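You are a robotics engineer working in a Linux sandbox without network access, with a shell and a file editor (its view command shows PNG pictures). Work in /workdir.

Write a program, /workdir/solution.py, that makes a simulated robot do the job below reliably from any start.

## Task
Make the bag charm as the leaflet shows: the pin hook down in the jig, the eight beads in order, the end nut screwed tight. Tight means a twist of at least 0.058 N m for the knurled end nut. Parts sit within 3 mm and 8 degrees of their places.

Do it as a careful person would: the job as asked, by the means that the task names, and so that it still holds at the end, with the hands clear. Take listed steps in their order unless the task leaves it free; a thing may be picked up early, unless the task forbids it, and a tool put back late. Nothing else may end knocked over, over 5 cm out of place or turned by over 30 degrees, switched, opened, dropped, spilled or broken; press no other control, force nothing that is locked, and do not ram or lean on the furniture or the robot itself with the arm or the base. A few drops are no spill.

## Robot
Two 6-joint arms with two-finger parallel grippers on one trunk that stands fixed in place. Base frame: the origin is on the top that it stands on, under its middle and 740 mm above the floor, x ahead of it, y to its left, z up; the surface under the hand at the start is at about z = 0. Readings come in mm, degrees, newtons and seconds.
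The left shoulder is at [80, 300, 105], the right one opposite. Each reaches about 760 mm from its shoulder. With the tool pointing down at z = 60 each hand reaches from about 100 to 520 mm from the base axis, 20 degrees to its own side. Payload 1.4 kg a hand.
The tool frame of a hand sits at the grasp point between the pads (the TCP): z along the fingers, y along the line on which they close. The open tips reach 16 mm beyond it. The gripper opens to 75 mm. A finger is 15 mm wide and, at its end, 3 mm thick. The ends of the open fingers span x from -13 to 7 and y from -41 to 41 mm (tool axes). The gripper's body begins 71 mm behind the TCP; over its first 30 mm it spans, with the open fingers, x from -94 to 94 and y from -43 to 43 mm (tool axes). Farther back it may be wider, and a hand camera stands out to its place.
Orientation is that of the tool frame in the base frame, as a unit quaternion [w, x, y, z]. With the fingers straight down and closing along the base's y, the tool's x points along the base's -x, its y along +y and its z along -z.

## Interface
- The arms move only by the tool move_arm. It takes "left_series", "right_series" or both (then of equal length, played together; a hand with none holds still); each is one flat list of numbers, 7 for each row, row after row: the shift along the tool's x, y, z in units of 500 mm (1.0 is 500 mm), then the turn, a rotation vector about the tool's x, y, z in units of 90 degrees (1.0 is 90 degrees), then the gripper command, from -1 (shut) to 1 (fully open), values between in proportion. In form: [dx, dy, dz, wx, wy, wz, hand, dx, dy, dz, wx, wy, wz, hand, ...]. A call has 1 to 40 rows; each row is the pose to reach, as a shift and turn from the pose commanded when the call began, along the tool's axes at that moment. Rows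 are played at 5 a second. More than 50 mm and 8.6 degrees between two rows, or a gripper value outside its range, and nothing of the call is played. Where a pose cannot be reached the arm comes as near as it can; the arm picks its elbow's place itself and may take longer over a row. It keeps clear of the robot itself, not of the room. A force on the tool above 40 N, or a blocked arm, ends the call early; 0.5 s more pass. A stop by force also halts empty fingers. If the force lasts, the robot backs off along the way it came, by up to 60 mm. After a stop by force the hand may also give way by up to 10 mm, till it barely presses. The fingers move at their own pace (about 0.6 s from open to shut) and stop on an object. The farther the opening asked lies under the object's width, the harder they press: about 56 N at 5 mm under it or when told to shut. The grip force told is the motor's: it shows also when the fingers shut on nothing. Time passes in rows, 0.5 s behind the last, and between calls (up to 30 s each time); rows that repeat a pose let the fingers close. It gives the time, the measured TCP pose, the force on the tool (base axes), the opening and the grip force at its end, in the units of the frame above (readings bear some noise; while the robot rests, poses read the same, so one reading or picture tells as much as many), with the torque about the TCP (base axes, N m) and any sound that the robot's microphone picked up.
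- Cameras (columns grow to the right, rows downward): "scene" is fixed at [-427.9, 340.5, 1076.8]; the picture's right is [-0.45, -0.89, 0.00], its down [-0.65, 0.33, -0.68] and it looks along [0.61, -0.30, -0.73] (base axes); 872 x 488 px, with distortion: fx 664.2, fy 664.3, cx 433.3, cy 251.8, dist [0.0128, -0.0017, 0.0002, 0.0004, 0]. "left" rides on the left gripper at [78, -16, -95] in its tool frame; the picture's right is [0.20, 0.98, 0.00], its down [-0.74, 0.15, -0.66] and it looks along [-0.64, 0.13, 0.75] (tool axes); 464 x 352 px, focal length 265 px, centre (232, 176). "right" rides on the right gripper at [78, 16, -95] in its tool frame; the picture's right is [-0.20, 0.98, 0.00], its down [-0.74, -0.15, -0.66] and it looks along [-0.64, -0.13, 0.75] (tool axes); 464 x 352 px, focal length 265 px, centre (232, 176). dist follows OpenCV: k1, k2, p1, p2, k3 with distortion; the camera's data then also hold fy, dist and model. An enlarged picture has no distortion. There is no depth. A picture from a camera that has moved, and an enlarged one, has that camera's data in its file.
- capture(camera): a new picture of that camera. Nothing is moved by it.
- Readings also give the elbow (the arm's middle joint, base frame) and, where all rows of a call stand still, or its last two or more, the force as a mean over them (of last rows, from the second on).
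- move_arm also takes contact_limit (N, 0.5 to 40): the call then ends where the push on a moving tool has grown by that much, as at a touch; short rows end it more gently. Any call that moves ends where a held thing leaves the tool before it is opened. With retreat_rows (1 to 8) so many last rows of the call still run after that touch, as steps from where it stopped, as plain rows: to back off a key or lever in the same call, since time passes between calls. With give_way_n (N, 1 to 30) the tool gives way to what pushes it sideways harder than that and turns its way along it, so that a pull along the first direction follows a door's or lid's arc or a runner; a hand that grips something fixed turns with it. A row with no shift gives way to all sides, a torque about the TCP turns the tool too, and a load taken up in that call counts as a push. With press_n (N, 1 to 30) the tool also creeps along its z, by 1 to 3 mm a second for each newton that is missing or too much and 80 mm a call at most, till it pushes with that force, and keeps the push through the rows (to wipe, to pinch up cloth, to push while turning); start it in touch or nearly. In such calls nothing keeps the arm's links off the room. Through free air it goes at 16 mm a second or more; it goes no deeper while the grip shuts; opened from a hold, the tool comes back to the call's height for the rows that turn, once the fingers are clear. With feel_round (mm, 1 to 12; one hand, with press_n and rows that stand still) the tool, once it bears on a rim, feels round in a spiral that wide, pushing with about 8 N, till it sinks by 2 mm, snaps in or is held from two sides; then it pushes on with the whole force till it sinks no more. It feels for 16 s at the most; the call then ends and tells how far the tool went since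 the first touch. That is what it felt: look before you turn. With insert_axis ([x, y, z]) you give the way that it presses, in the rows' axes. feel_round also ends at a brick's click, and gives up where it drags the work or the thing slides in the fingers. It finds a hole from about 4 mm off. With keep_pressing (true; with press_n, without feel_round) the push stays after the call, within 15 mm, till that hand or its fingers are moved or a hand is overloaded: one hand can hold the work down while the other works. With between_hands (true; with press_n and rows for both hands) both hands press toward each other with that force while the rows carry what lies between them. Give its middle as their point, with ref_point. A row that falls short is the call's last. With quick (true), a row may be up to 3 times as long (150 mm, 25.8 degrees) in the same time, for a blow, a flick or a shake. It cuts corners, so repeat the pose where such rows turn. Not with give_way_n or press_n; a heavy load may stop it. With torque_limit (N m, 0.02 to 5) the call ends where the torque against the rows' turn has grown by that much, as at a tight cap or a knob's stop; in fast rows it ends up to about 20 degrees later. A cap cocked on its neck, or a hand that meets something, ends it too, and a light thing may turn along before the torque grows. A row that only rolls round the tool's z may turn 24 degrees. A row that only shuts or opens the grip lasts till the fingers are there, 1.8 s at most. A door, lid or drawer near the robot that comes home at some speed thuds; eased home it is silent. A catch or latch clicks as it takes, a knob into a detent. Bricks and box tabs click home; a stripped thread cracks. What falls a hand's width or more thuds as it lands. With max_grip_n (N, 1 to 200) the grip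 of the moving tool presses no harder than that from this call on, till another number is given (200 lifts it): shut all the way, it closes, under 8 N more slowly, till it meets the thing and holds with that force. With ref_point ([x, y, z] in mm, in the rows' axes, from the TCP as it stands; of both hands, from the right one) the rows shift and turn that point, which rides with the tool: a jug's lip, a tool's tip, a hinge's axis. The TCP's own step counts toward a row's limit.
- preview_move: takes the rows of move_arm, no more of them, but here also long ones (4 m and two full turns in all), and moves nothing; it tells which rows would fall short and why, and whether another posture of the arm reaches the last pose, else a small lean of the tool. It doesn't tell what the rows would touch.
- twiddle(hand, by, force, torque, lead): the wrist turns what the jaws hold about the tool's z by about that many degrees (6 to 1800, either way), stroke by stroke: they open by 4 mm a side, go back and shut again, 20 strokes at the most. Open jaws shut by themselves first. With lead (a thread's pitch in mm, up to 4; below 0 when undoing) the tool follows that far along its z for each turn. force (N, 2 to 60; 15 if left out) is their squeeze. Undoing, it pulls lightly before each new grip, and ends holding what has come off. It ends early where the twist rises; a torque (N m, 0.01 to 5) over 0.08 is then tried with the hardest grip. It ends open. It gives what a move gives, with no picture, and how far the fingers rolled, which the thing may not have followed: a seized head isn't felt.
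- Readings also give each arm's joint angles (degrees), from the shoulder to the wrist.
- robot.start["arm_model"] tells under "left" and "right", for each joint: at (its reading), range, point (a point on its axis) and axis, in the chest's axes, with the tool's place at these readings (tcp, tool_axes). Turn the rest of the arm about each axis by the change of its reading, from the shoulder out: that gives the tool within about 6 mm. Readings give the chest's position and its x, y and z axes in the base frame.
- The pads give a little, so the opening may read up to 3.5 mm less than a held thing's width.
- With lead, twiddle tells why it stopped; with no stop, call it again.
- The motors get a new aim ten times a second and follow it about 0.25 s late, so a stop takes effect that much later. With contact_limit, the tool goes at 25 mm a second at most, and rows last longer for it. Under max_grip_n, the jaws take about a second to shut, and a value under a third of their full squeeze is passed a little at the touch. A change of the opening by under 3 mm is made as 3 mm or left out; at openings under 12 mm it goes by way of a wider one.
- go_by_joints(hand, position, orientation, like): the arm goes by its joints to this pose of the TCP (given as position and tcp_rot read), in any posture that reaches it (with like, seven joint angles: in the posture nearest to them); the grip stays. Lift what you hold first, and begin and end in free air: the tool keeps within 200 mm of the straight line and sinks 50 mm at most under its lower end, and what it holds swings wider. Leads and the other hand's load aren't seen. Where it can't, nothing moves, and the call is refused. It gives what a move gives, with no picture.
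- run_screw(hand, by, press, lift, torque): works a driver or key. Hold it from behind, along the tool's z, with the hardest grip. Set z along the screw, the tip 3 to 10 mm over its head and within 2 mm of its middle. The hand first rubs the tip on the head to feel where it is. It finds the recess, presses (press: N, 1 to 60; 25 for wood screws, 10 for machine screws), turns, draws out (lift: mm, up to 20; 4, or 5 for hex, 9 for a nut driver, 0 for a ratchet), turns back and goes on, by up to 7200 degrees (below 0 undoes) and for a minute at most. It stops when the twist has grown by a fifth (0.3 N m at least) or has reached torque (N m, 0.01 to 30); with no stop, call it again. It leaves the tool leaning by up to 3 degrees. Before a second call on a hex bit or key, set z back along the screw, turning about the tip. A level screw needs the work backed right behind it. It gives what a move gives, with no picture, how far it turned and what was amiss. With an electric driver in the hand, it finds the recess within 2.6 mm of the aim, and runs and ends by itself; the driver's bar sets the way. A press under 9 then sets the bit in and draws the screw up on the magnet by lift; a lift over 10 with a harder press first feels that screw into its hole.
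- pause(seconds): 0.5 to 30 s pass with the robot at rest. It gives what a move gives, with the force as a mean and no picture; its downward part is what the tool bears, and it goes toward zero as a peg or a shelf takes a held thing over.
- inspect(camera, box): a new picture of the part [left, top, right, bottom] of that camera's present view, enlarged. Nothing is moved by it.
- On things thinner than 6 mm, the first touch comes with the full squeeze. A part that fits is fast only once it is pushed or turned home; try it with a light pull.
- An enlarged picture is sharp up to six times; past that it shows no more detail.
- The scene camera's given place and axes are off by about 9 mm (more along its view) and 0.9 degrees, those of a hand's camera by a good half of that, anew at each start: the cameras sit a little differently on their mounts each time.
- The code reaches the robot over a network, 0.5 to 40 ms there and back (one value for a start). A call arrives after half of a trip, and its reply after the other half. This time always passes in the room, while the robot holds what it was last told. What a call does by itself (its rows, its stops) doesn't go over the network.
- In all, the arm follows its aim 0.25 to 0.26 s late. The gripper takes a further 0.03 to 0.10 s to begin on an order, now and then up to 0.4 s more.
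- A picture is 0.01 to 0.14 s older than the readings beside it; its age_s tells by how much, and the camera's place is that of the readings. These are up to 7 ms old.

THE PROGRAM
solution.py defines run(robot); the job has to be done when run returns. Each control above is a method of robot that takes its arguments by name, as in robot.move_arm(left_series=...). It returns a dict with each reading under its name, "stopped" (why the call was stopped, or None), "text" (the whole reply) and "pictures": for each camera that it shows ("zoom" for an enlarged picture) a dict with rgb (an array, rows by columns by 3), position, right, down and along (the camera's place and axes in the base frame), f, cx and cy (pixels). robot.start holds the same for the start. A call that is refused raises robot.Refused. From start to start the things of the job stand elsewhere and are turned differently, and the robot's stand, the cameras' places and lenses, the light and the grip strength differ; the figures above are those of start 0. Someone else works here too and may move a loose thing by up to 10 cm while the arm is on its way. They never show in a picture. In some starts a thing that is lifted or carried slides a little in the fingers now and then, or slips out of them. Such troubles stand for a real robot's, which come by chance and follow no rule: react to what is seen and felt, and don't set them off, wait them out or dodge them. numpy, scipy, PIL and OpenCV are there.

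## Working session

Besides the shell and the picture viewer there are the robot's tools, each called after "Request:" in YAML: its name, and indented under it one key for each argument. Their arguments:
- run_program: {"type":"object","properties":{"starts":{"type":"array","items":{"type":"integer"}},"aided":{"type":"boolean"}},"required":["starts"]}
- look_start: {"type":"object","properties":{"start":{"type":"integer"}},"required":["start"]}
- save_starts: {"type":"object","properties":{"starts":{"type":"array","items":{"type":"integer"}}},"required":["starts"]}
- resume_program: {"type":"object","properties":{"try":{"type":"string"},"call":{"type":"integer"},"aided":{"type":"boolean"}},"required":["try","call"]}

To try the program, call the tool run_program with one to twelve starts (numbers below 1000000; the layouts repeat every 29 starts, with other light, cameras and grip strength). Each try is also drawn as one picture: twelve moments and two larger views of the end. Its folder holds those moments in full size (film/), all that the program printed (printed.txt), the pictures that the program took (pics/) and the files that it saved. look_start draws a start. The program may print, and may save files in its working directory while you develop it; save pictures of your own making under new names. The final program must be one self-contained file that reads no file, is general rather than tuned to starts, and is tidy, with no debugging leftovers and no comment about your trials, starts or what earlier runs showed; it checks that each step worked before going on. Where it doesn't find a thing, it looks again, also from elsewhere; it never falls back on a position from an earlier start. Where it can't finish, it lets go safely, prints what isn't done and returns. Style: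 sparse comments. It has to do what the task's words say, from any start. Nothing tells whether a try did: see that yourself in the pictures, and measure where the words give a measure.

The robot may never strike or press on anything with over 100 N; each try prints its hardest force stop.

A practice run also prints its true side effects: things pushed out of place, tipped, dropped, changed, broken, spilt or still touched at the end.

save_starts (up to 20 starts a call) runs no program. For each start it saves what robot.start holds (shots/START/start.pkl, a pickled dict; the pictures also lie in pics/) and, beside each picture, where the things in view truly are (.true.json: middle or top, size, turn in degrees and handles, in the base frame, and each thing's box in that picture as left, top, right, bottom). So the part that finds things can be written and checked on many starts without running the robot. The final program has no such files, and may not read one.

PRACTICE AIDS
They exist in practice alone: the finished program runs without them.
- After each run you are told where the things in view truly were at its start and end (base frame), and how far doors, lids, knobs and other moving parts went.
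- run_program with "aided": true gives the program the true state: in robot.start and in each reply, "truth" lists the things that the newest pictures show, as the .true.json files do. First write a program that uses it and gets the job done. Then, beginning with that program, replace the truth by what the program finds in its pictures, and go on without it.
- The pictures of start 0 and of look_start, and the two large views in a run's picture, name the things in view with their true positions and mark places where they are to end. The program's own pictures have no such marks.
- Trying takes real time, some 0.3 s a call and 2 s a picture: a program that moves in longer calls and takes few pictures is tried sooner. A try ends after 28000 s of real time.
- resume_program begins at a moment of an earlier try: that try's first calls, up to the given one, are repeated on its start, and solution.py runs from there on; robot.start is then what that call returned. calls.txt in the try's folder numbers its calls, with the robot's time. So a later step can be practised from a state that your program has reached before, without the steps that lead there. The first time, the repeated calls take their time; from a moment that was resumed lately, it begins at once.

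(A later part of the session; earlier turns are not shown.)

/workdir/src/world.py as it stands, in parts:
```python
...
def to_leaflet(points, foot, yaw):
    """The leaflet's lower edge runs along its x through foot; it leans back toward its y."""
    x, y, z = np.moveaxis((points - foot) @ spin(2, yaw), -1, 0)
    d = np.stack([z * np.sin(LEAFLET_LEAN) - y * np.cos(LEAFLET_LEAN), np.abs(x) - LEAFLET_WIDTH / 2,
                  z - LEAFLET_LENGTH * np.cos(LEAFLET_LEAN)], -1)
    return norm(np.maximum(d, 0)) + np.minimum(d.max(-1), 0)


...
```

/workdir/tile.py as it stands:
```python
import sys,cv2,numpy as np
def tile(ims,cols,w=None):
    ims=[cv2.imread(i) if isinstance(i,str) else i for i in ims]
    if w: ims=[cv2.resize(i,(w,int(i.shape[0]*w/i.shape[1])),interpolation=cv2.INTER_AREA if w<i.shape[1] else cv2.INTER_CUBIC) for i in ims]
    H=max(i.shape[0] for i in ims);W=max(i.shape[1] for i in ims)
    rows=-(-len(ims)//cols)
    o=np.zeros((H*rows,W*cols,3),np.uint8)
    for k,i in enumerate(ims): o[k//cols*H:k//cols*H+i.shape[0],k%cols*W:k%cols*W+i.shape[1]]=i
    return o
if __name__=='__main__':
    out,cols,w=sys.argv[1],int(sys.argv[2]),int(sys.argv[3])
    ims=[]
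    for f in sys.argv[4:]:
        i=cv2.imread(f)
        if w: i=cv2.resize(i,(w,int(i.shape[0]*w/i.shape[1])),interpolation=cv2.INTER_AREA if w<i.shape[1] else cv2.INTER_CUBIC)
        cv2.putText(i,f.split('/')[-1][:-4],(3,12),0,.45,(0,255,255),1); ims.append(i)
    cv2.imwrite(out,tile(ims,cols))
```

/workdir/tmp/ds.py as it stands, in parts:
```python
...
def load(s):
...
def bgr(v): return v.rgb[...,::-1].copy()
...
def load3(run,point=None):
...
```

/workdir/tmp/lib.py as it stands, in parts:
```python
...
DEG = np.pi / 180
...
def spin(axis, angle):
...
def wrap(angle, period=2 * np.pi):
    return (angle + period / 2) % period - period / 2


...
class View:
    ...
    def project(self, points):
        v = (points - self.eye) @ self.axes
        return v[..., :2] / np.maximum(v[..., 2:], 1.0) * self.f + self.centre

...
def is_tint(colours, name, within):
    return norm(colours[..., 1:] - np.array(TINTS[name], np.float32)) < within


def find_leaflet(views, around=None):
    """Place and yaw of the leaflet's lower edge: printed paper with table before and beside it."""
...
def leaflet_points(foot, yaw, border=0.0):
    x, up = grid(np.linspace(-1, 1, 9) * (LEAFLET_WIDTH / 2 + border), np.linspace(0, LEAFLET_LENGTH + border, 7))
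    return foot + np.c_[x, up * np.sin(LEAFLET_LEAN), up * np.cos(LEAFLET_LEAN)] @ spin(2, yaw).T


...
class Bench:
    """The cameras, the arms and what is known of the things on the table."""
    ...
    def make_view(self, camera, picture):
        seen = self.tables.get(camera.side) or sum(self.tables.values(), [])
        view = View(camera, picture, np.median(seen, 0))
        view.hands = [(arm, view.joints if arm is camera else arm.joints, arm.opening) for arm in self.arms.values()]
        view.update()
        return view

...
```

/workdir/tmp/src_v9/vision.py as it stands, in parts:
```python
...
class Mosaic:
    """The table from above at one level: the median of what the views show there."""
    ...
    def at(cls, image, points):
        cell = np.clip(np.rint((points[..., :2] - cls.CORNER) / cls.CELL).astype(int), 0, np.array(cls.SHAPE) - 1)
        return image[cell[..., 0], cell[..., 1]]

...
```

```bash
cd /workdir/tmp; export OMP_NUM_THREADS=1 OPENBLAS_NUM_THREADS=1; cat ds.py | tail -30; cat > t62.py <<'EOF'
from ds import *
ims=[]
for run in sys.argv[1:]:
    b,V=load3(run,'take_stock0')
    print(run,'leaflet',b.leaflet[0],b.leaflet[1]/DEG)
    im=cv2.cvtColor(np.clip(b.clutter*3,0,255).astype(np.uint8),cv2.COLOR_GRAY2BGR)
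    for part in b.parts:
        print('  ',part.kind.name,part.p.round(0),'clutter',Mosaic.at(b.clutter,part.p).round(0),'leaflet',to_leaflet(part.p,*b.leaflet).round(0))
    ims.append(im)
cv2.imwrite('o.png',np.hstack(ims))
EOF
python t62.py 046_259 045_230; grep -n "class Mosaic" -A62 ../src/vision.py
```

```text
    D=pickle.load(open(glob.glob(f'/workdir/runs/{run}')[0]+'/log.pkl','rb')); S=D['state']
    b=Bench(types.SimpleNamespace(start=D['start'])); cams={c.side:c for c in b.cameras}; V=[]
    for c,e in zip(b.cameras,S['errors']): c.errors=e
    b.leaflet,b.leaflet_doubt,b.boards,b.jig,b.rest,b.tables=[S[k] for k in('leaflet','doubt','boards','jig','rest','tables')]
    b.parts=[Part(KINDS[k],(p,R)) for k,p,R in S['parts']]
    for e in D['log']:
        v=View.__new__(View); v.camera=cams[e['side']]; v.table=e['table']; v.rgb=cv2.imdecode(e['png'],1); v.f=e['f']; v.centre=e['centre']; v.size=np.array(v.rgb.shape[1::-1]); v.joints=e['joints']; v.fields={}
        v.hands=[(cams[s],q,o) for s,q,o in e['hands']]; v.update(); v.e=e; v.tag=e['tag']; V.append(v)
    b.D=D
    return b,V
def bgr(v): return v.rgb[...,::-1].copy()
def restore(b,S):
    for c,e in zip(b.cameras,S['errors']): c.errors=e
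    b.leaflet,b.leaflet_doubt,b.boards,b.jig,b.rest,b.tables=[S[k] for k in('leaflet','doubt','boards','jig','rest','tables')]
    b.parts=[Part(KINDS[k],(p,R)) for k,p,R in S['parts']]
    for p,f in zip(b.parts,S['flags']): vars(p).update(f)
    b.pin=None if S['pin'] is None else Pin(S['pin'])
    if b.pin: vars(b.pin).update(S['pinflags'])
    for s,a in b.arms.items(): a.aim,a.grip,a.reading=S['arms'][s]
    vars(b).update(S.get('more',{}))
def load3(run,point=None):
    D=pickle.load(open(glob.glob('/workdir/runs/'+run.replace('_','_start'))[0]+'/log.pkl','rb'))
    b=Bench(types.SimpleNamespace(start=D['start'])); cams={c.side:c for c in b.cameras}; V=[]
    restore(b,D['state'] if point is None else [s for n,s in D['points'] if n==point][-1])
    for e in D['log']:
        v=View.__new__(View); v.camera=cams[e['side']]; v.table=e['table']; v.rgb=cv2.imdecode(e['png'],1); v.f=e['f']; v.centre=e['centre']; v.size=np.array(v.rgb.shape[1::-1]); v.joints=e['joints']; v.fields={}
        v.hands=[(cams[s],q,o) for s,q,o in e['hands']]; v.update(); v.e=e; v.tag=e['tag']; V.append(v)
    b.D=D
    return b,V
def wides(V): return [v for v in V if v.tag=='scene_tiles'][:9]+[v for v in V if v.tag=='look_round' and v.f<300]
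046_259 leaflet [592. 280.   0.] -134.27645954021335
   teal [421.  42.  10.] clutter 128.0 leaflet 80.0
   teal [492. 159.  10.] clutter 65.0 leaflet -7.0
   purple [356.  16.   9.] clutter 190.0 leaflet 144.0
   orange [485.   7.  11.] clutter 59.0 leaflet 60.0
   pink [ 336. -189.   19.] clutter 217.0 leaflet 305.0
   green [337. 246.  18.] clutter 237.0 leaflet 150.0
   white [194. -54.   9.] clutter 260.0 leaflet 311.0
   white [110. 107.   9.] clutter 172.0 leaflet 322.0
   gold [138. -36.   5.] clutter 202.0 leaflet 346.0
   gold [ 199. -196.    5.] clutter 272.0 leaflet 406.0
   black [277. 191.  20.] clutter 286.0 leaflet 172.0
   nut [354. -38.   8.] clutter 188.0 leaflet 184.0
045_230 leaflet [570.  68.   0.] -92.41106681540705
   teal [492. 160.  10.] clutter 190.0 leaflet 78.0
   teal [421.  43.  10.] clutter 312.0 leaflet 136.0
   purple [356.  17.   9.] clutter 358.0 leaflet 193.0
   pink [ 337. -189.   19.] clutter 356.0 leaflet 214.0
   green [336. 247.  18.] clutter 326.0 leaflet 224.0
   white [195. -54.   9.] clutter 260.0 leaflet 334.0
   white [110. 107.   9.] clutter 175.0 leaflet 415.0
   gold [139. -36.   4.] clutter 204.0 leaflet 382.0
   black [276. 191.  20.] clutter 332.0 leaflet 276.0
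   gold [ 199. -196.    5.] clutter 255.0 leaflet 329.0
   orange [485.   8.  12.] clutter 239.0 leaflet 79.0
   nut [354. -36.   8.] clutter 350.0 leaflet 192.0
213:class Mosaic:
214-    """The table from above at one level: the median of what the views show there."""
215-
216-    CELL, CORNER, SHAPE = 2.5, np.array([-250, -700]), (420, 560)
217-
218-    @classmethod
219-    def at(cls, image, points):
220-        cell = np.clip(np.rint((points[..., :2] - cls.CORNER) / cls.CELL).astype(int), 0, np.array(cls.SHAPE) - 1)
221-        return image[cell[..., 0], cell[..., 1]]
222-
223-    def __init__(self, views, masks, level):
224-        flat = np.dstack(np.indices(self.SHAPE)) * self.CELL + self.CORNER
225-        self.places = np.dstack([flat, np.full(self.SHAPE, level)]).astype(np.float32)
226-        layers = np.full(self.places.shape + (len(views),), 9999, np.int16)
227-        count, self.bare = np.zeros(self.SHAPE, int), np.zeros(self.SHAPE, bool)
228-        for number, (view, mask) in enumerate(zip(views, masks)):
229-            local = (self.places - view.eye.astype(np.float32)) @ view.axes.astype(np.float32)
230-            uv = local[..., :2] / np.maximum(local[..., 2:], 1) * np.float32(view.f) + view.centre.astype(np.float32)
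231-            seen = view.inside(uv, 2) & (local[..., 2] > 50) & (view.eye[2] - level > 0.45 * norm(local))
232-            seen[seen] = ~mask[tuple(uv[seen].astype(int).T[::-1])]
233-            if seen.any():
234-                colours = sample(view.colours(), uv[seen])
235-                layers[seen, :, number] = 1000 * colours
236-                self.bare[seen] |= is_tint(colours, "table", 0.14) & (colours[:, 0] > -0.9)
237-                count += seen
238-        layers.sort()
239-        middle = sum(np.take_along_axis(layers, np.maximum(count - k, 0)[..., None, None] // 2, -1)[..., 0] for k in (0, 1))
240-        self.seen = count > 0
241-        self.colours = np.where(self.seen[..., None], middle / 2000, 0).astype(np.float32)
242-
243-    def rectangles(self, likeness, half, count):
244-        """The best places and yaws of rectangles filled with likeness and bare around, with scores."""
245-        span = int((norm(half) + 14) / self.CELL)
246-        offsets = np.stack(np.meshgrid(*[np.arange(-span, span + 1) * self.CELL] * 2, [0], indexing="ij"), -1)[:, :, 0]
247-        best, yaws = np.zeros((2,) + self.SHAPE)
248-        for yaw in np.arange(0, 180, 4) * DEG:
249-            beyond = (np.abs(offsets @ spin(2, yaw))[..., :2] - half).max(-1)
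250-            inner, outer = beyond < 0, (beyond > 2) & (beyond < 14)
251-            score = cv2.filter2D(likeness.astype(np.float32), -1, inner / inner.sum() - outer / outer.sum())
252-            yaws[score > best] = yaw
253-            best = np.maximum(best, score)
254-        found = []
255-        for _ in range(count):
256-            at = np.unravel_index(best.argmax(), best.shape)
257-            yaw = yaws[at]
258-            found.append((best[at], (self.places[at] * [1.0, 1, 0], spin(2, yaw))))
259-            best[to_box(self.places, self.places[at], yaw, np.r_[half, 1]) < half[1]] = -1
260-        return found
261-
262-    def oddness(self):
263-        around = cv2.medianBlur(np.clip(self.colours * 60 + 128, 0, 255).astype(np.uint8), 13) / 60 - 128 / 60
264-        return np.minimum(norm((self.colours - around) * [0.6, 1, 1]), 0.4)
265-
266-    def spots(self, count):
267-        """Places of bead-sized spots that differ from what lies around them, the plainest first."""
268-        odd = cv2.GaussianBlur(self.oddness(), (0, 0), 1.3)
269-        odd = (odd - 0.8 * cv2.blur(odd, (13, 13))) * cv2.erode(self.seen.astype(np.uint8), np.ones((7, 7)))
270-        peaks = np.argwhere((odd == cv2.dilate(odd, np.ones((7, 7)))) & (odd > 0.03))
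271-        peaks = peaks[np.argsort(-odd[tuple(peaks.T)])[:count]]
272-        return self.places[tuple(peaks.T)].astype(float)
```

```bash
cd /workdir; grep -n "def find_leaflet" -B12 -A48 src/*.py | grep -v "^src/exp" | sed 's/^src\/[a-z]*.py[-:][0-9]*[-:]//' ; sed -n 1,212p src/vision.py | grep -n "^def \|^class \|    def "
```

```text
        v = (np.asarray(uv) - self.centre) / self.f
        return unit(v @ self.axes[:, :2].T + self.axes[:, 2])

    def on_level(self, uv, z):
        ray = self.ray(uv)
        return self.eye + ray * ((z - self.eye[2]) / np.minimum(ray[..., 2], -1e-3))[..., None]


def is_tint(colours, name, within):
    return norm(colours[..., 1:] - np.array(TINTS[name], np.float32)) < within


def find_leaflet(views, around=None):
    """Place and yaw of the leaflet's lower edge: printed paper with table before and beside it."""
    slope = np.array([0, np.sin(LEAFLET_LEAN), np.cos(LEAFLET_LEAN)])
    half = LEAFLET_WIDTH / 2
    x, up = grid(np.linspace(8 - half, half - 8, 11), [6, 40, 90, 150, 210, 260, 290])
    sheet = x[:, None] * X + up[:, None] * slope
    edge = np.array([x * X - 9 * Y for x in np.linspace(5 - half, half - 5, 24)])
    sides = np.array([s * (half + 9) * X + up * slope for s in (-1, 1) for up in np.linspace(0, 150, 10)])
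    maps = []
    for view in views:
        colours = view.colours()
        table = is_tint(colours, "table", 0.15) & (colours[..., 0] > -0.7)
        paper = is_tint(colours, "grey", 0.16) & (colours[..., 0] > 0.35)
        ink = cv2.morphologyEx(colours[..., 0], cv2.MORPH_BLACKHAT, np.ones((9, 9))) > 0.25
        printed = np.minimum(cv2.blur((ink * cv2.blur(paper * 1.0, (9, 9))).astype(np.float32), (31, 31)) * 40, 1)
        maps.append(((paper * (0.3 + printed) - 1.5 * table).astype(np.float32),
                     (table - 0.7 * paper).astype(np.float32)))

    def scores(x, y, yaw):
        feet, axes = np.stack([x, y, 0 * x], -1)[:, None], np.swapaxes(spin(2, yaw), 1, 2)
        total = 0
        for view, (inner, outer) in zip(views, maps):
            for points, image, weight in ((sheet, inner, 2.0), (edge, outer, 1.0), (sides, outer, 0.7)):
                uv = view.project(feet + points @ axes)
                total = total + weight * (sample(image, uv) * view.inside(uv)).mean(1)
        return total

    def best(x, y, yaw, count):
        found = np.concatenate([scores(x[i:i + 4000], y[i:i + 4000], yaw[i:i + 4000]) for i in range(0, len(x), 4000)])
        return [(found[i], x[i], y[i], yaw[i]) for i in np.argsort(-found)[:count]]

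    def polish(guess):
        for step in (8, 4, 2):
            dx, dy, dyaw = grid(*[np.arange(-2, 3) * step] * 3)
            guess = best(guess[1] + dx, guess[2] + dy, guess[3] + dyaw / half, 1)[0]
        return guess

    if around is None:
        x, y, yaw = grid(np.arange(100, 750, 20.0), np.arange(-500, 520, 20.0), np.arange(-200, 25, 7.5) * DEG)
        facing = np.abs(wrap(np.arctan2(y, x - 200) - yaw - np.pi / 2)) < 70 * DEG
        guesses = best(x[facing], y[facing], yaw[facing], 12)
    else:
        dx, dy, dyaw = grid(*[np.arange(-3, 4) * 10.0] * 3)
        guesses = best(around[0][0] + dx, around[0][1] + dy, around[1] + dyaw / half, 3)
    score, x, y, yaw = max(map(polish, guesses))
    return (np.array([x, y, 0.0]), yaw), score


def paint_spheres(view, centres, radii):
11:def log_colours(rgb):
17:def table_colour(rgb):
28:def sample(image, uv):
37:class FixedCamera:
41:    def __init__(self, picture):
45:    def picture_joints(self, picture):
48:    def camera_pose(self, joints, errors=None):
55:class View:
58:    def __init__(self, camera, picture, table):
67:    def update(self):
71:    def slide(self, by):
76:    def covered(self, points):
83:    def colours(self, blur=0.7):
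86:    def depth(self, points):
89:    def project(self, points):
93:    def inside(self, uv, border=0):
96:    def ray(self, uv):
100:    def on_level(self, uv, z):
105:def is_tint(colours, name, within):
109:def find_leaflet(views, around=None):
127:    def scores(x, y, yaw):
136:    def best(x, y, yaw, count):
140:    def polish(guess):
157:def paint_spheres(view, centres, radii):
167:def paint_hull(view, points):
175:def leaflet_points(foot, yaw, border=0.0):
187:def bead_coloured(colours, name):
192:def colour_blobs(view, hidden):
```

```bash
cd /workdir/tmp; export OMP_NUM_THREADS=1 OPENBLAS_NUM_THREADS=1; cat > t63.py <<'EOF'
from ds import *
import json,os
truth={}
for s in range(29):
    for f in glob.glob(f'/workdir/shots/{s}/**/*.true.json',recursive=True):
        T=json.load(open(f)); T=T if isinstance(T,list) else T.get('things',T)
        for t in T:
            if t['name']=='leaflet': truth[s]=t
print(sorted(truth)); print(truth[0])
res={}
for d in sorted(glob.glob('/workdir/runs/0[2-4]*_start*')):
    if not os.path.exists(d+'/log.pkl'): continue
    try: D=pickle.load(open(d+'/log.pkl','rb'))
    except Exception as e: continue
    S=D['state']
    if not D['log'] or D['log'][0]['call']>3 or S['leaflet'] is None: continue
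    s=int(d.split('start')[1]); res.setdefault(s%29,[]).append((d[14:],S['leaflet']))
for L in sorted(res):
    print(L,' '.join('%s(%.0f,%.0f,%.0f)'%(n.replace('start',''),l[0][0],l[0][1],l[1]/DEG) for n,l in res[L]))
EOF
python t63.py
```

```text
[0, 1, 2, 3, 4, 8, 11, 13, 15, 16, 18, 19, 20, 22, 24, 25, 26, 28]
{'name': 'leaflet', 'centre': [399.0, 274.0, 133.0], 'size': [420.0, 193.0, 265.0], 'yaw': -52.0, 'tilt': 0, 'foot_top_z': [0.0, 265.0], 'box': [0, 0, 464, 352]}
0 022_0(330,216,-52) 025_0(330,214,-51) 026_0(328,214,-51) 043_203(332,212,-52)
1 029_117(398,62,-99) 030_146(398,50,-96) 045_204(398,50,-97)
2 032_176(502,18,-84)
3 022_3(570,288,-104) 025_3(572,286,-104) 026_3(572,286,-104) 043_206(566,278,-104)
4 032_178(518,162,-91) 044_207(526,220,-92)
5 022_5(566,72,-101) 025_5(564,76,-102) 026_5(562,78,-102) 028_5(564,78,-102) 029_121(582,136,-104) 045_208(580,138,-104) 046_237(566,76,-101)
6 032_180(474,72,-90)
7 032_181(516,-122,-98)
8 028_8(460,-212,-93) 029_124(456,-210,-93) 030_153(456,-212,-93) 032_182(456,-200,-95) 040_182(456,-214,-93) 044_211(456,-210,-94)
9 022_9(466,36,-90) 029_125(466,30,-90) 045_212(462,30,-91) 046_241(466,30,-90)
10 043_213(536,62,-87)
11 025_11(418,248,-16) 026_11(422,246,-16) 028_11(422,248,-16) 045_214(420,246,-16) 046_243(422,248,-16)
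12 030_157(456,30,-93) 032_186(456,38,-93)
13 043_216(572,82,-76)
14 043_217(472,30,-76)
15 022_15(556,210,-88) 025_15(554,210,-89) 026_15(556,222,-89) 028_15(558,222,-89)
16 030_161(454,-126,-98)
17 029_133(550,144,-90)
18 043_221(556,120,-86)
19 022_19(554,142,-94) 025_19(560,150,-95) 026_19(558,142,-94) 028_19(558,140,-94)
20 044_223(494,260,-94) 046_252(494,262,-94)
21 044_224(526,-8,-102)
22 044_225(544,84,-85)
23 044_226(522,-16,-89)
24 029_140(528,-40,-49) 045_227(532,-48,-48) 046_256(534,-50,-48)
25 030_170(558,120,-83)
26 028_26(526,78,-87)
27 045_230(570,68,-92) 046_259(592,280,-134)
28 030_173(426,86,-94)
```

```bash
cd /workdir/tmp; export OMP_NUM_THREADS=1 OPENBLAS_NUM_THREADS=1; cat > t64.py <<'EOF'
from ds import *
import types,time
ims=[]
for run in sys.argv[1:]:
    b,V=load3(run,'take_stock0')
    b0=Bench(types.SimpleNamespace(start=b.D['start'])); v=b0.make_view(b0.scene,b0.robot.start['pictures']['scene'])
    t=time.time(); l,s=find_leaflet([v]); print(run,l[0],l[1]/DEG,s,time.time()-t)
    print('   near truth',find_leaflet([v],(np.array([570,68,0.]),-93*DEG)))
    colours=v.colours()
    table = is_tint(colours, "table", 0.15) & (colours[..., 0] > -0.7)
    paper = is_tint(colours, "grey", 0.16) & (colours[..., 0] > 0.35)
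    im=bgr(v); 
    cv2.polylines(im,[cv2.convexHull(v.project(leaflet_points(*l)).astype(np.int32))],True,(0,0,255),1)
    m=np.zeros_like(im); m[table]=(0,128,0); m[paper]=255
    ims.append(np.hstack([im,m]))
im=np.vstack(ims); cv2.imwrite('o.png',cv2.resize(im,None,fx=.8,fy=.8,interpolation=cv2.INTER_AREA))
EOF
python t64.py 046_259 045_230
```

```text
046_259 [600. 278.   0.] -122.2716295469961 2.4203339 0.37154507637023926
   near truth ((array([578.,  64.,   0.]), np.float64(-1.6041085853071075)), np.float32(2.4112337))
045_230 [556.  86.   0.] -94.0480890872094 2.9628448 0.30309343338012695
   near truth ((array([556.,  86.,   0.]), np.float64(-1.6422038234023455)), np.float32(2.9657998))
```

View /workdir/tmp/o.png

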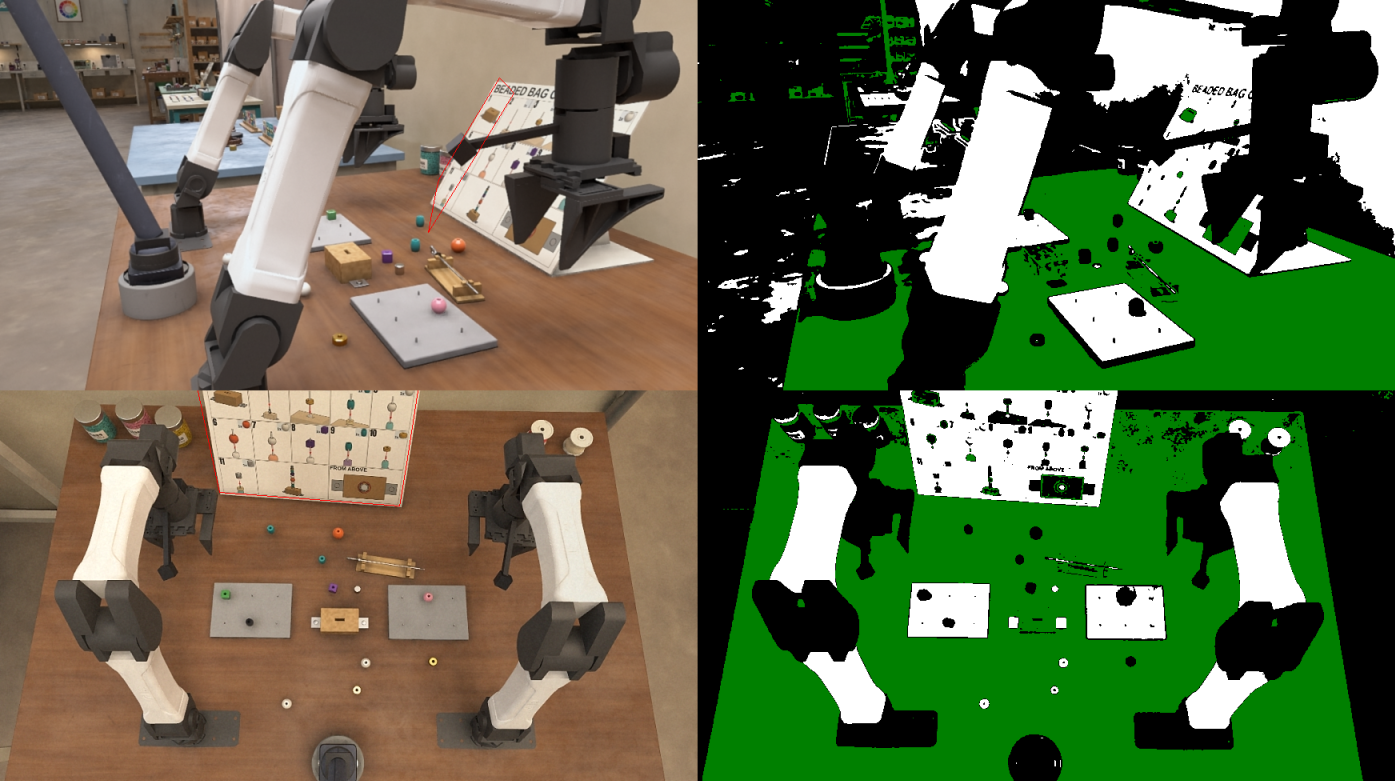

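Request:
save_starts:
  starts: [300,301,302,303,304,305,306,307,308,309,310,311,312,313,314,315,316,317,318,319]

```text
shots/300: start.pkl, pics/000_scene.true.json, pics/000_right.true.json, pics/000_left.true.json
shots/301: start.pkl, pics/000_scene.true.json, pics/000_right.true.json, pics/000_left.true.json
shots/302: start.pkl, pics/000_scene.true.json, pics/000_right.true.json, pics/000_left.true.json
shots/303: start.pkl, pics/000_scene.true.json, pics/000_right.true.json, pics/000_left.true.json
shots/304: start.pkl, pics/000_scene.true.json, pics/000_right.true.json, pics/000_left.true.json
shots/305: start.pkl, pics/000_scene.true.json, pics/000_right.true.json, pics/000_left.true.json
shots/306: start.pkl, pics/000_scene.true.json, pics/000_right.true.json, pics/000_left.true.json
shots/307: start.pkl, pics/000_scene.true.json, pics/000_right.true.json, pics/000_left.true.json
shots/308: start.pkl, pics/000_scene.true.json, pics/000_right.true.json, pics/000_left.true.json
shots/309: start.pkl, pics/000_scene.true.json, pics/000_right.true.json, pics/000_left.true.json
shots/310: start.pkl, pics/000_scene.true.json, pics/000_right.true.json, pics/000_left.true.json
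shots/311: start.pkl, pics/000_scene.true.json, pics/000_right.true.json, pics/000_left.true.json
shots/312: start.pkl, pics/000_scene.true.json, pics/000_right.true.json, pics/000_left.true.json
shots/313: start.pkl, pics/000_scene.true.json, pics/000_right.true.json, pics/000_left.true.json
shots/314: start.pkl, pics/000_scene.true.json, pics/000_right.true.json, pics/000_left.true.json
shots/315: start.pkl, pics/000_scene.true.json, pics/000_right.true.json, pics/000_left.true.json
shots/316: start.pkl, pics/000_scene.true.json, pics/000_right.true.json, pics/000_left.true.json
shots/317: start.pkl, pics/000_scene.true.json, pics/000_right.true.json, pics/000_left.true.json
shots/318: start.pkl, pics/000_scene.true.json, pics/000_right.true.json, pics/000_left.true.json
shots/319: start.pkl, pics/000_scene.true.json, pics/000_right.true.json, pics/000_left.true.json
```

Request:
save_starts:
  starts: [320,321,322,323,324,325,326,327,328,329,330,331,332,333,334,335,336,337,338,339]

```text
shots/320: start.pkl, pics/000_scene.true.json, pics/000_right.true.json, pics/000_left.true.json
shots/321: start.pkl, pics/000_scene.true.json, pics/000_right.true.json, pics/000_left.true.json
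shots/322: start.pkl, pics/000_scene.true.json, pics/000_right.true.json, pics/000_left.true.json
shots/323: start.pkl, pics/000_scene.true.json, pics/000_right.true.json, pics/000_left.true.json
shots/324: start.pkl, pics/000_scene.true.json, pics/000_right.true.json, pics/000_left.true.json
shots/325: start.pkl, pics/000_scene.true.json, pics/000_right.true.json, pics/000_left.true.json
shots/326: start.pkl, pics/000_scene.true.json, pics/000_right.true.json, pics/000_left.true.json
shots/327: start.pkl, pics/000_scene.true.json, pics/000_right.true.json, pics/000_left.true.json
shots/328: start.pkl, pics/000_scene.true.json, pics/000_right.true.json, pics/000_left.true.json
shots/329: start.pkl, pics/000_scene.true.json, pics/000_right.true.json, pics/000_left.true.json
shots/330: start.pkl, pics/000_scene.true.json, pics/000_right.true.json, pics/000_left.true.json
shots/331: start.pkl, pics/000_scene.true.json, pics/000_right.true.json, pics/000_left.true.json
shots/332: start.pkl, pics/000_scene.true.json, pics/000_right.true.json, pics/000_left.true.json
shots/333: start.pkl, pics/000_scene.true.json, pics/000_right.true.json, pics/000_left.true.json
shots/334: start.pkl, pics/000_scene.true.json, pics/000_right.true.json, pics/000_left.true.json
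shots/335: start.pkl, pics/000_scene.true.json, pics/000_right.true.json, pics/000_left.true.json
shots/336: start.pkl, pics/000_scene.true.json, pics/000_right.true.json, pics/000_left.true.json
shots/337: start.pkl, pics/000_scene.true.json, pics/000_right.true.json, pics/000_left.true.json
shots/338: start.pkl, pics/000_scene.true.json, pics/000_right.true.json, pics/000_left.true.json
shots/339: start.pkl, pics/000_scene.true.json, pics/000_right.true.json, pics/000_left.true.json
```

Request:
save_starts:
  starts: [340,341,342,343,344,345,346,347,348,349,350,351,352,353,354,355,356,357,358,359]

```text
shots/340: start.pkl, pics/000_scene.true.json, pics/000_right.true.json, pics/000_left.true.json
shots/341: start.pkl, pics/000_scene.true.json, pics/000_right.true.json, pics/000_left.true.json
shots/342: start.pkl, pics/000_scene.true.json, pics/000_right.true.json, pics/000_left.true.json
shots/343: start.pkl, pics/000_scene.true.json, pics/000_right.true.json, pics/000_left.true.json
shots/344: start.pkl, pics/000_scene.true.json, pics/000_right.true.json, pics/000_left.true.json
shots/345: start.pkl, pics/000_scene.true.json, pics/000_right.true.json, pics/000_left.true.json
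shots/346: start.pkl, pics/000_scene.true.json, pics/000_right.true.json, pics/000_left.true.json
shots/347: start.pkl, pics/000_scene.true.json, pics/000_right.true.json, pics/000_left.true.json
shots/348: start.pkl, pics/000_scene.true.json, pics/000_right.true.json, pics/000_left.true.json
shots/349: start.pkl, pics/000_scene.true.json, pics/000_right.true.json, pics/000_left.true.json
shots/350: start.pkl, pics/000_scene.true.json, pics/000_right.true.json, pics/000_left.true.json
shots/351: start.pkl, pics/000_scene.true.json, pics/000_right.true.json, pics/000_left.true.json
shots/352: start.pkl, pics/000_scene.true.json, pics/000_right.true.json, pics/000_left.true.json
shots/353: start.pkl, pics/000_scene.true.json, pics/000_right.true.json, pics/000_left.true.json
shots/354: start.pkl, pics/000_scene.true.json, pics/000_right.true.json, pics/000_left.true.json
shots/355: start.pkl, pics/000_scene.true.json, pics/000_right.true.json, pics/000_left.true.json
shots/356: start.pkl, pics/000_scene.true.json, pics/000_right.true.json, pics/000_left.true.json
shots/357: start.pkl, pics/000_scene.true.json, pics/000_right.true.json, pics/000_left.true.json
shots/358: start.pkl, pics/000_scene.true.json, pics/000_right.true.json, pics/000_left.true.json
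shots/359: start.pkl, pics/000_scene.true.json, pics/000_right.true.json, pics/000_left.true.json
```

```bash
cd /workdir/tmp; export OMP_NUM_THREADS=1 OPENBLAS_NUM_THREADS=1; cat > t65.py <<'EOF'
from ds import *
import json,os,types
STARTS=list(range(29))+list(range(300,360))
truth={}
for s in STARTS:
    for f in glob.glob(f'/workdir/shots/{s}/**/*.true.json',recursive=True):
        T=json.load(open(f)); T=T if isinstance(T,list) else T.get('things',T)
        for t in T:
            if t['name']=='leaflet':
                yaw=t['yaw']*DEG; truth[s%29]=(np.array(t['centre'])*[1,1,0]-93*spin(2,yaw)@Y,yaw)
for L,t in {27:(662,64,-94),20:(586,243,-95)}.items(): truth.setdefault(L,(np.array([t[0],t[1],0.])-93*spin(2,t[2]*DEG)@Y,t[2]*DEG))
def err(l,L):
    if L not in truth: return np.zeros(3)
    d=(l[0]-truth[L][0])@spin(2,truth[L][1]); return np.array([d[0],d[1],wrap(l[1]-truth[L][1])/DEG])
def bench_of(s):
    return Bench(types.SimpleNamespace(start=pickle.load(open(f'/workdir/shots/{s}/start.pkl','rb'))))
if __name__=='__main__':
    print(sorted(set(range(29))-set(truth)))
    for s in STARTS:
        b=bench_of(s); pic=b.robot.start['pictures']['scene']; v=b.make_view(b.scene,pic); l,sc=find_leaflet([v]); e=err(l,s%29)
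        print(s,s%29,np.round(pic['position']).astype(int),'f%.0f'%pic['f'],e.round(0),'%.2f'%sc,'BAD' if abs(e[0])>70 or abs(e[1])+3.7*abs(e[2])>45 else '')
EOF
python t65.py
```

```text
[5, 6, 9, 12, 17, 21, 23]
0 0 [-428  340 1077] f664 [-4.  3. -1.] 2.40 
1 1 [-300 -437  801] f664 [-11.  23.   1.] 3.21 
2 2 [-146  290  818] f664 [15.  6. -0.] 3.29 
3 3 [-407 -252  706] f664 [ 34. -19.   1.] 2.81 
4 4 [-154 -358  860] f664 [19. -5.  0.] 2.74 
5 5 [-191 -441  760] f664 [0. 0. 0.] 2.88 
6 6 [-62 -21 950] f664 [0. 0. 0.] 2.66 
7 7 [-10 125 953] f616 [  1. -23.   1.] 3.16 
8 8 [-278  477  756] f664 [-7. 24. -1.] 2.54 
9 9 [-183 -433  837] f664 [0. 0. 0.] 3.09 
10 10 [ 138   35 1002] f585 [ 15. -12.   1.] 2.79 
11 11 [ 338 -188 1009] f624 [ 4. -6.  0.] 1.96 
12 12 [-407 -595 1089] f664 [0. 0. 0.] 3.01 
13 13 [ 106 -466  813] f631 [-39.  14.  -2.] 3.04 
14 14 [ 30 109 970] f567 [14.  3.  1.] 2.94 
15 15 [-179 -504  695] f664 [-20. -19.  -2.] 2.75 
16 16 [-134  397  845] f655 [-14.  21.  -1.] 2.96 
17 17 [-123 -463  775] f664 [0. 0. 0.] 2.97 
18 18 [  72 -497  871] f628 [ 1. -0. -0.] 3.19 
19 19 [-129 -468  733] f594 [-47.   9.  -0.] 3.05 
20 20 [-311 -361  855] f649 [-60.  -9.  -1.] 2.66 
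21 21 [-298 -402  675] f664 [0. 0. 0.] 2.91 
22 22 [ 208 -457  825] f619 [-30.  -5.  -0.] 3.07 
23 23 [-149 -426  776] f664 [0. 0. 0.] 2.60 
24 24 [-368 -139  805] f547 [4. 8. 1.] 3.31 
25 25 [  44   71 1007] f514 [25. 11.  2.] 2.54 
26 26 [  11 -439  848] f632 [  7. -15.  -2.] 3.10 
27 27 [  31 -401  839] f664 [-5. -4. -0.] 3.09 
28 28 [-225 -520  736] f664 [-73.   4.   1.] 2.75 BAD
300 10 [  57 -421  828] f664 [-21.  -2.  -1.] 2.89 
301 11 [ 372 -156 1014] f575 [ 12. -12.  -0.] 2.37 
302 12 [-451  973  789] f664 [0. 0. 0.] 2.16 
303 13 [  86 -234  926] f604 [-1. -1. -1.] 3.21 
304 14 [-223 -464  679] f638 [10. -2. -1.] 2.95 
305 15 [ -52  227 1351] f664 [-7.  9.  0.] 2.99 
306 16 [-86 391 868] f652 [ 2. 34. -1.] 2.94 
307 17 [  35 -225  971] f664 [0. 0. 0.] 3.12 
308 18 [  64 -489  874] f629 [ 2. 10. -2.] 3.27 
309 19 [-154 -407  772] f577 [-14.  24.  -3.] 3.16 
310 20 [-251 -291  932] f652 [59.  6. -2.] 2.37 
311 21 [-228 -291  810] f644 [0. 0. 0.] 3.10 
312 22 [149  43 962] f519 [-1. -8.  2.] 3.32 
313 23 [-133  486  762] f628 [0. 0. 0.] 2.42 
314 24 [-463  -63  661] f578 [  5. -21.  -1.] 2.47 
315 25 [-173 -528  698] f664 [ 27. -27.  -0.] 2.67 
316 26 [ 74 159 975] f581 [18. 10. -1.] 3.10 
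317 27 [ -93 -354  802] f600 [-58.   1.  -2.] 2.98 
318 28 [-321 -391  766] f664 [19. 14. -0.] 3.07 
319 0 [-18  36 981] f664 [6. 0. 1.] 3.21 
320 1 [-406 -490  667] f664 [-33.   4.   0.] 2.99 
321 2 [  46 -144  939] f664 [3. 9. 0.] 3.14 
322 3 [ 116  313 1074] f640 [-5. 10. -0.] 2.84 
323 4 [-106 -357  884] f664 [39. -4. -1.] 2.94 
324 5 [-217 -392  779] f664 [0. 0. 0.] 3.24 
325 6 [ 45 -24 986] f664 [0. 0. 0.] 2.42 
326 7 [-44 134 939] f629 [-22.  14.  -3.] 2.74 
327 8 [-276  604  607] f664 [24. 41.  2.] 2.73 BAD
328 9 [-347 -524  637] f664 [0. 0. 0.] 2.72 
329 10 [ -70 -430  760] f664 [-42. -13.  -3.] 2.92 
330 11 [ 788 -290  853] f579 [-19. -12.   1.] 2.29 
331 12 [-211  727  665] f575 [0. 0. 0.] 1.88 
332 13 [203 -95 978] f609 [-0.  3. -1.] 3.13 
333 14 [ 89  12 990] f550 [-10.  -4.  -1.] 2.63 
334 15 [  -7 -522  794] f664 [ 0.  3. -0.] 2.86 
335 16 [-160  521  720] f664 [ 4. -3.  1.] 2.60 
336 17 [-132 -438  789] f664 [0. 0. 0.] 2.98 
337 18 [  -2 -434  891] f664 [-35.  -6.  -2.] 3.20 
338 19 [ -81 -511  720] f616 [-16.  24.  -3.] 2.85 
339 20 [  48  285 1075] f661 [ 7. 19. -1.] 2.74 
340 21 [-150 -329  845] f633 [0. 0. 0.] 3.36 
341 22 [-91 -18 616] f308 [-4. -0. -0.] 3.37 
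342 23 [-85 454 814] f611 [0. 0. 0.] 2.65 
343 24 [-216 -161  945] f542 [-13.  10.  -2.] 3.45 
344 25 [  97 -152 1008] f662 [ 1.  8. -0.] 3.07 
345 26 [ -1  80 968] f569 [-0.  5.  0.] 2.75 
346 27 [147  23 984] f560 [8. 9. 1.] 2.76 
347 28 [-270 -336  837] f664 [1. 1. 0.] 3.07 
348 0 [  342 -1230   440] f664 [-33. -37. -12.] 2.47 BAD
349 1 [-306 -617  624] f664 [-103.  -29.  -15.] 2.72 BAD
350 2 [  99 -128  953] f664 [ 2. -3.  1.] 3.08 
351 3 [-354 -316  733] f664 [32. 20. -0.] 2.70 
352 4 [-148 -376  852] f664 [ 8.  7. -1.] 2.86 
353 5 [-288 -353  747] f664 [0. 0. 0.] 3.09 
354 6 [-14 110 957] f664 [0. 0. 0.] 3.04 
355 7 [-226  650 1012] f664 [8. 0. 3.] 2.78 
356 8 [-140  548  773] f664 [18. 34.  2.] 2.73 
357 9 [-240 -431  807] f664 [0. 0. 0.] 3.14 
358 10 [  54 -703  440] f664 [-10.   9.  -1.] 2.66 
359 11 [ 782 -327  841] f582 [-47.  29.  -2.] 2.28 
```

```bash
cd /workdir/tmp; export OMP_NUM_THREADS=1 OPENBLAS_NUM_THREADS=1; cat > t66.py <<'EOF'
from t65 import *
ims=[]
for s in map(int,sys.argv[1:]):
    b=bench_of(s); v=b.make_view(b.scene,b.robot.start['pictures']['scene']); l,sc=find_leaflet([v]); im=bgr(v)
    cv2.polylines(im,[cv2.convexHull(v.project(leaflet_points(*l)).astype(np.int32))],True,(0,0,255),2)
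    cv2.putText(im,str(s),(10,40),0,1.3,(0,255,255),3); ims.append(cv2.resize(im,(464,260),interpolation=cv2.INTER_AREA))
cv2.imwrite('o.png',np.vstack([np.hstack(ims[i:i+3]) for i in range(0,len(ims),3)]))
EOF
python t66.py 348 349 358 341 302 330 331 327 305 359 355 320
```

```text
(no output)
```

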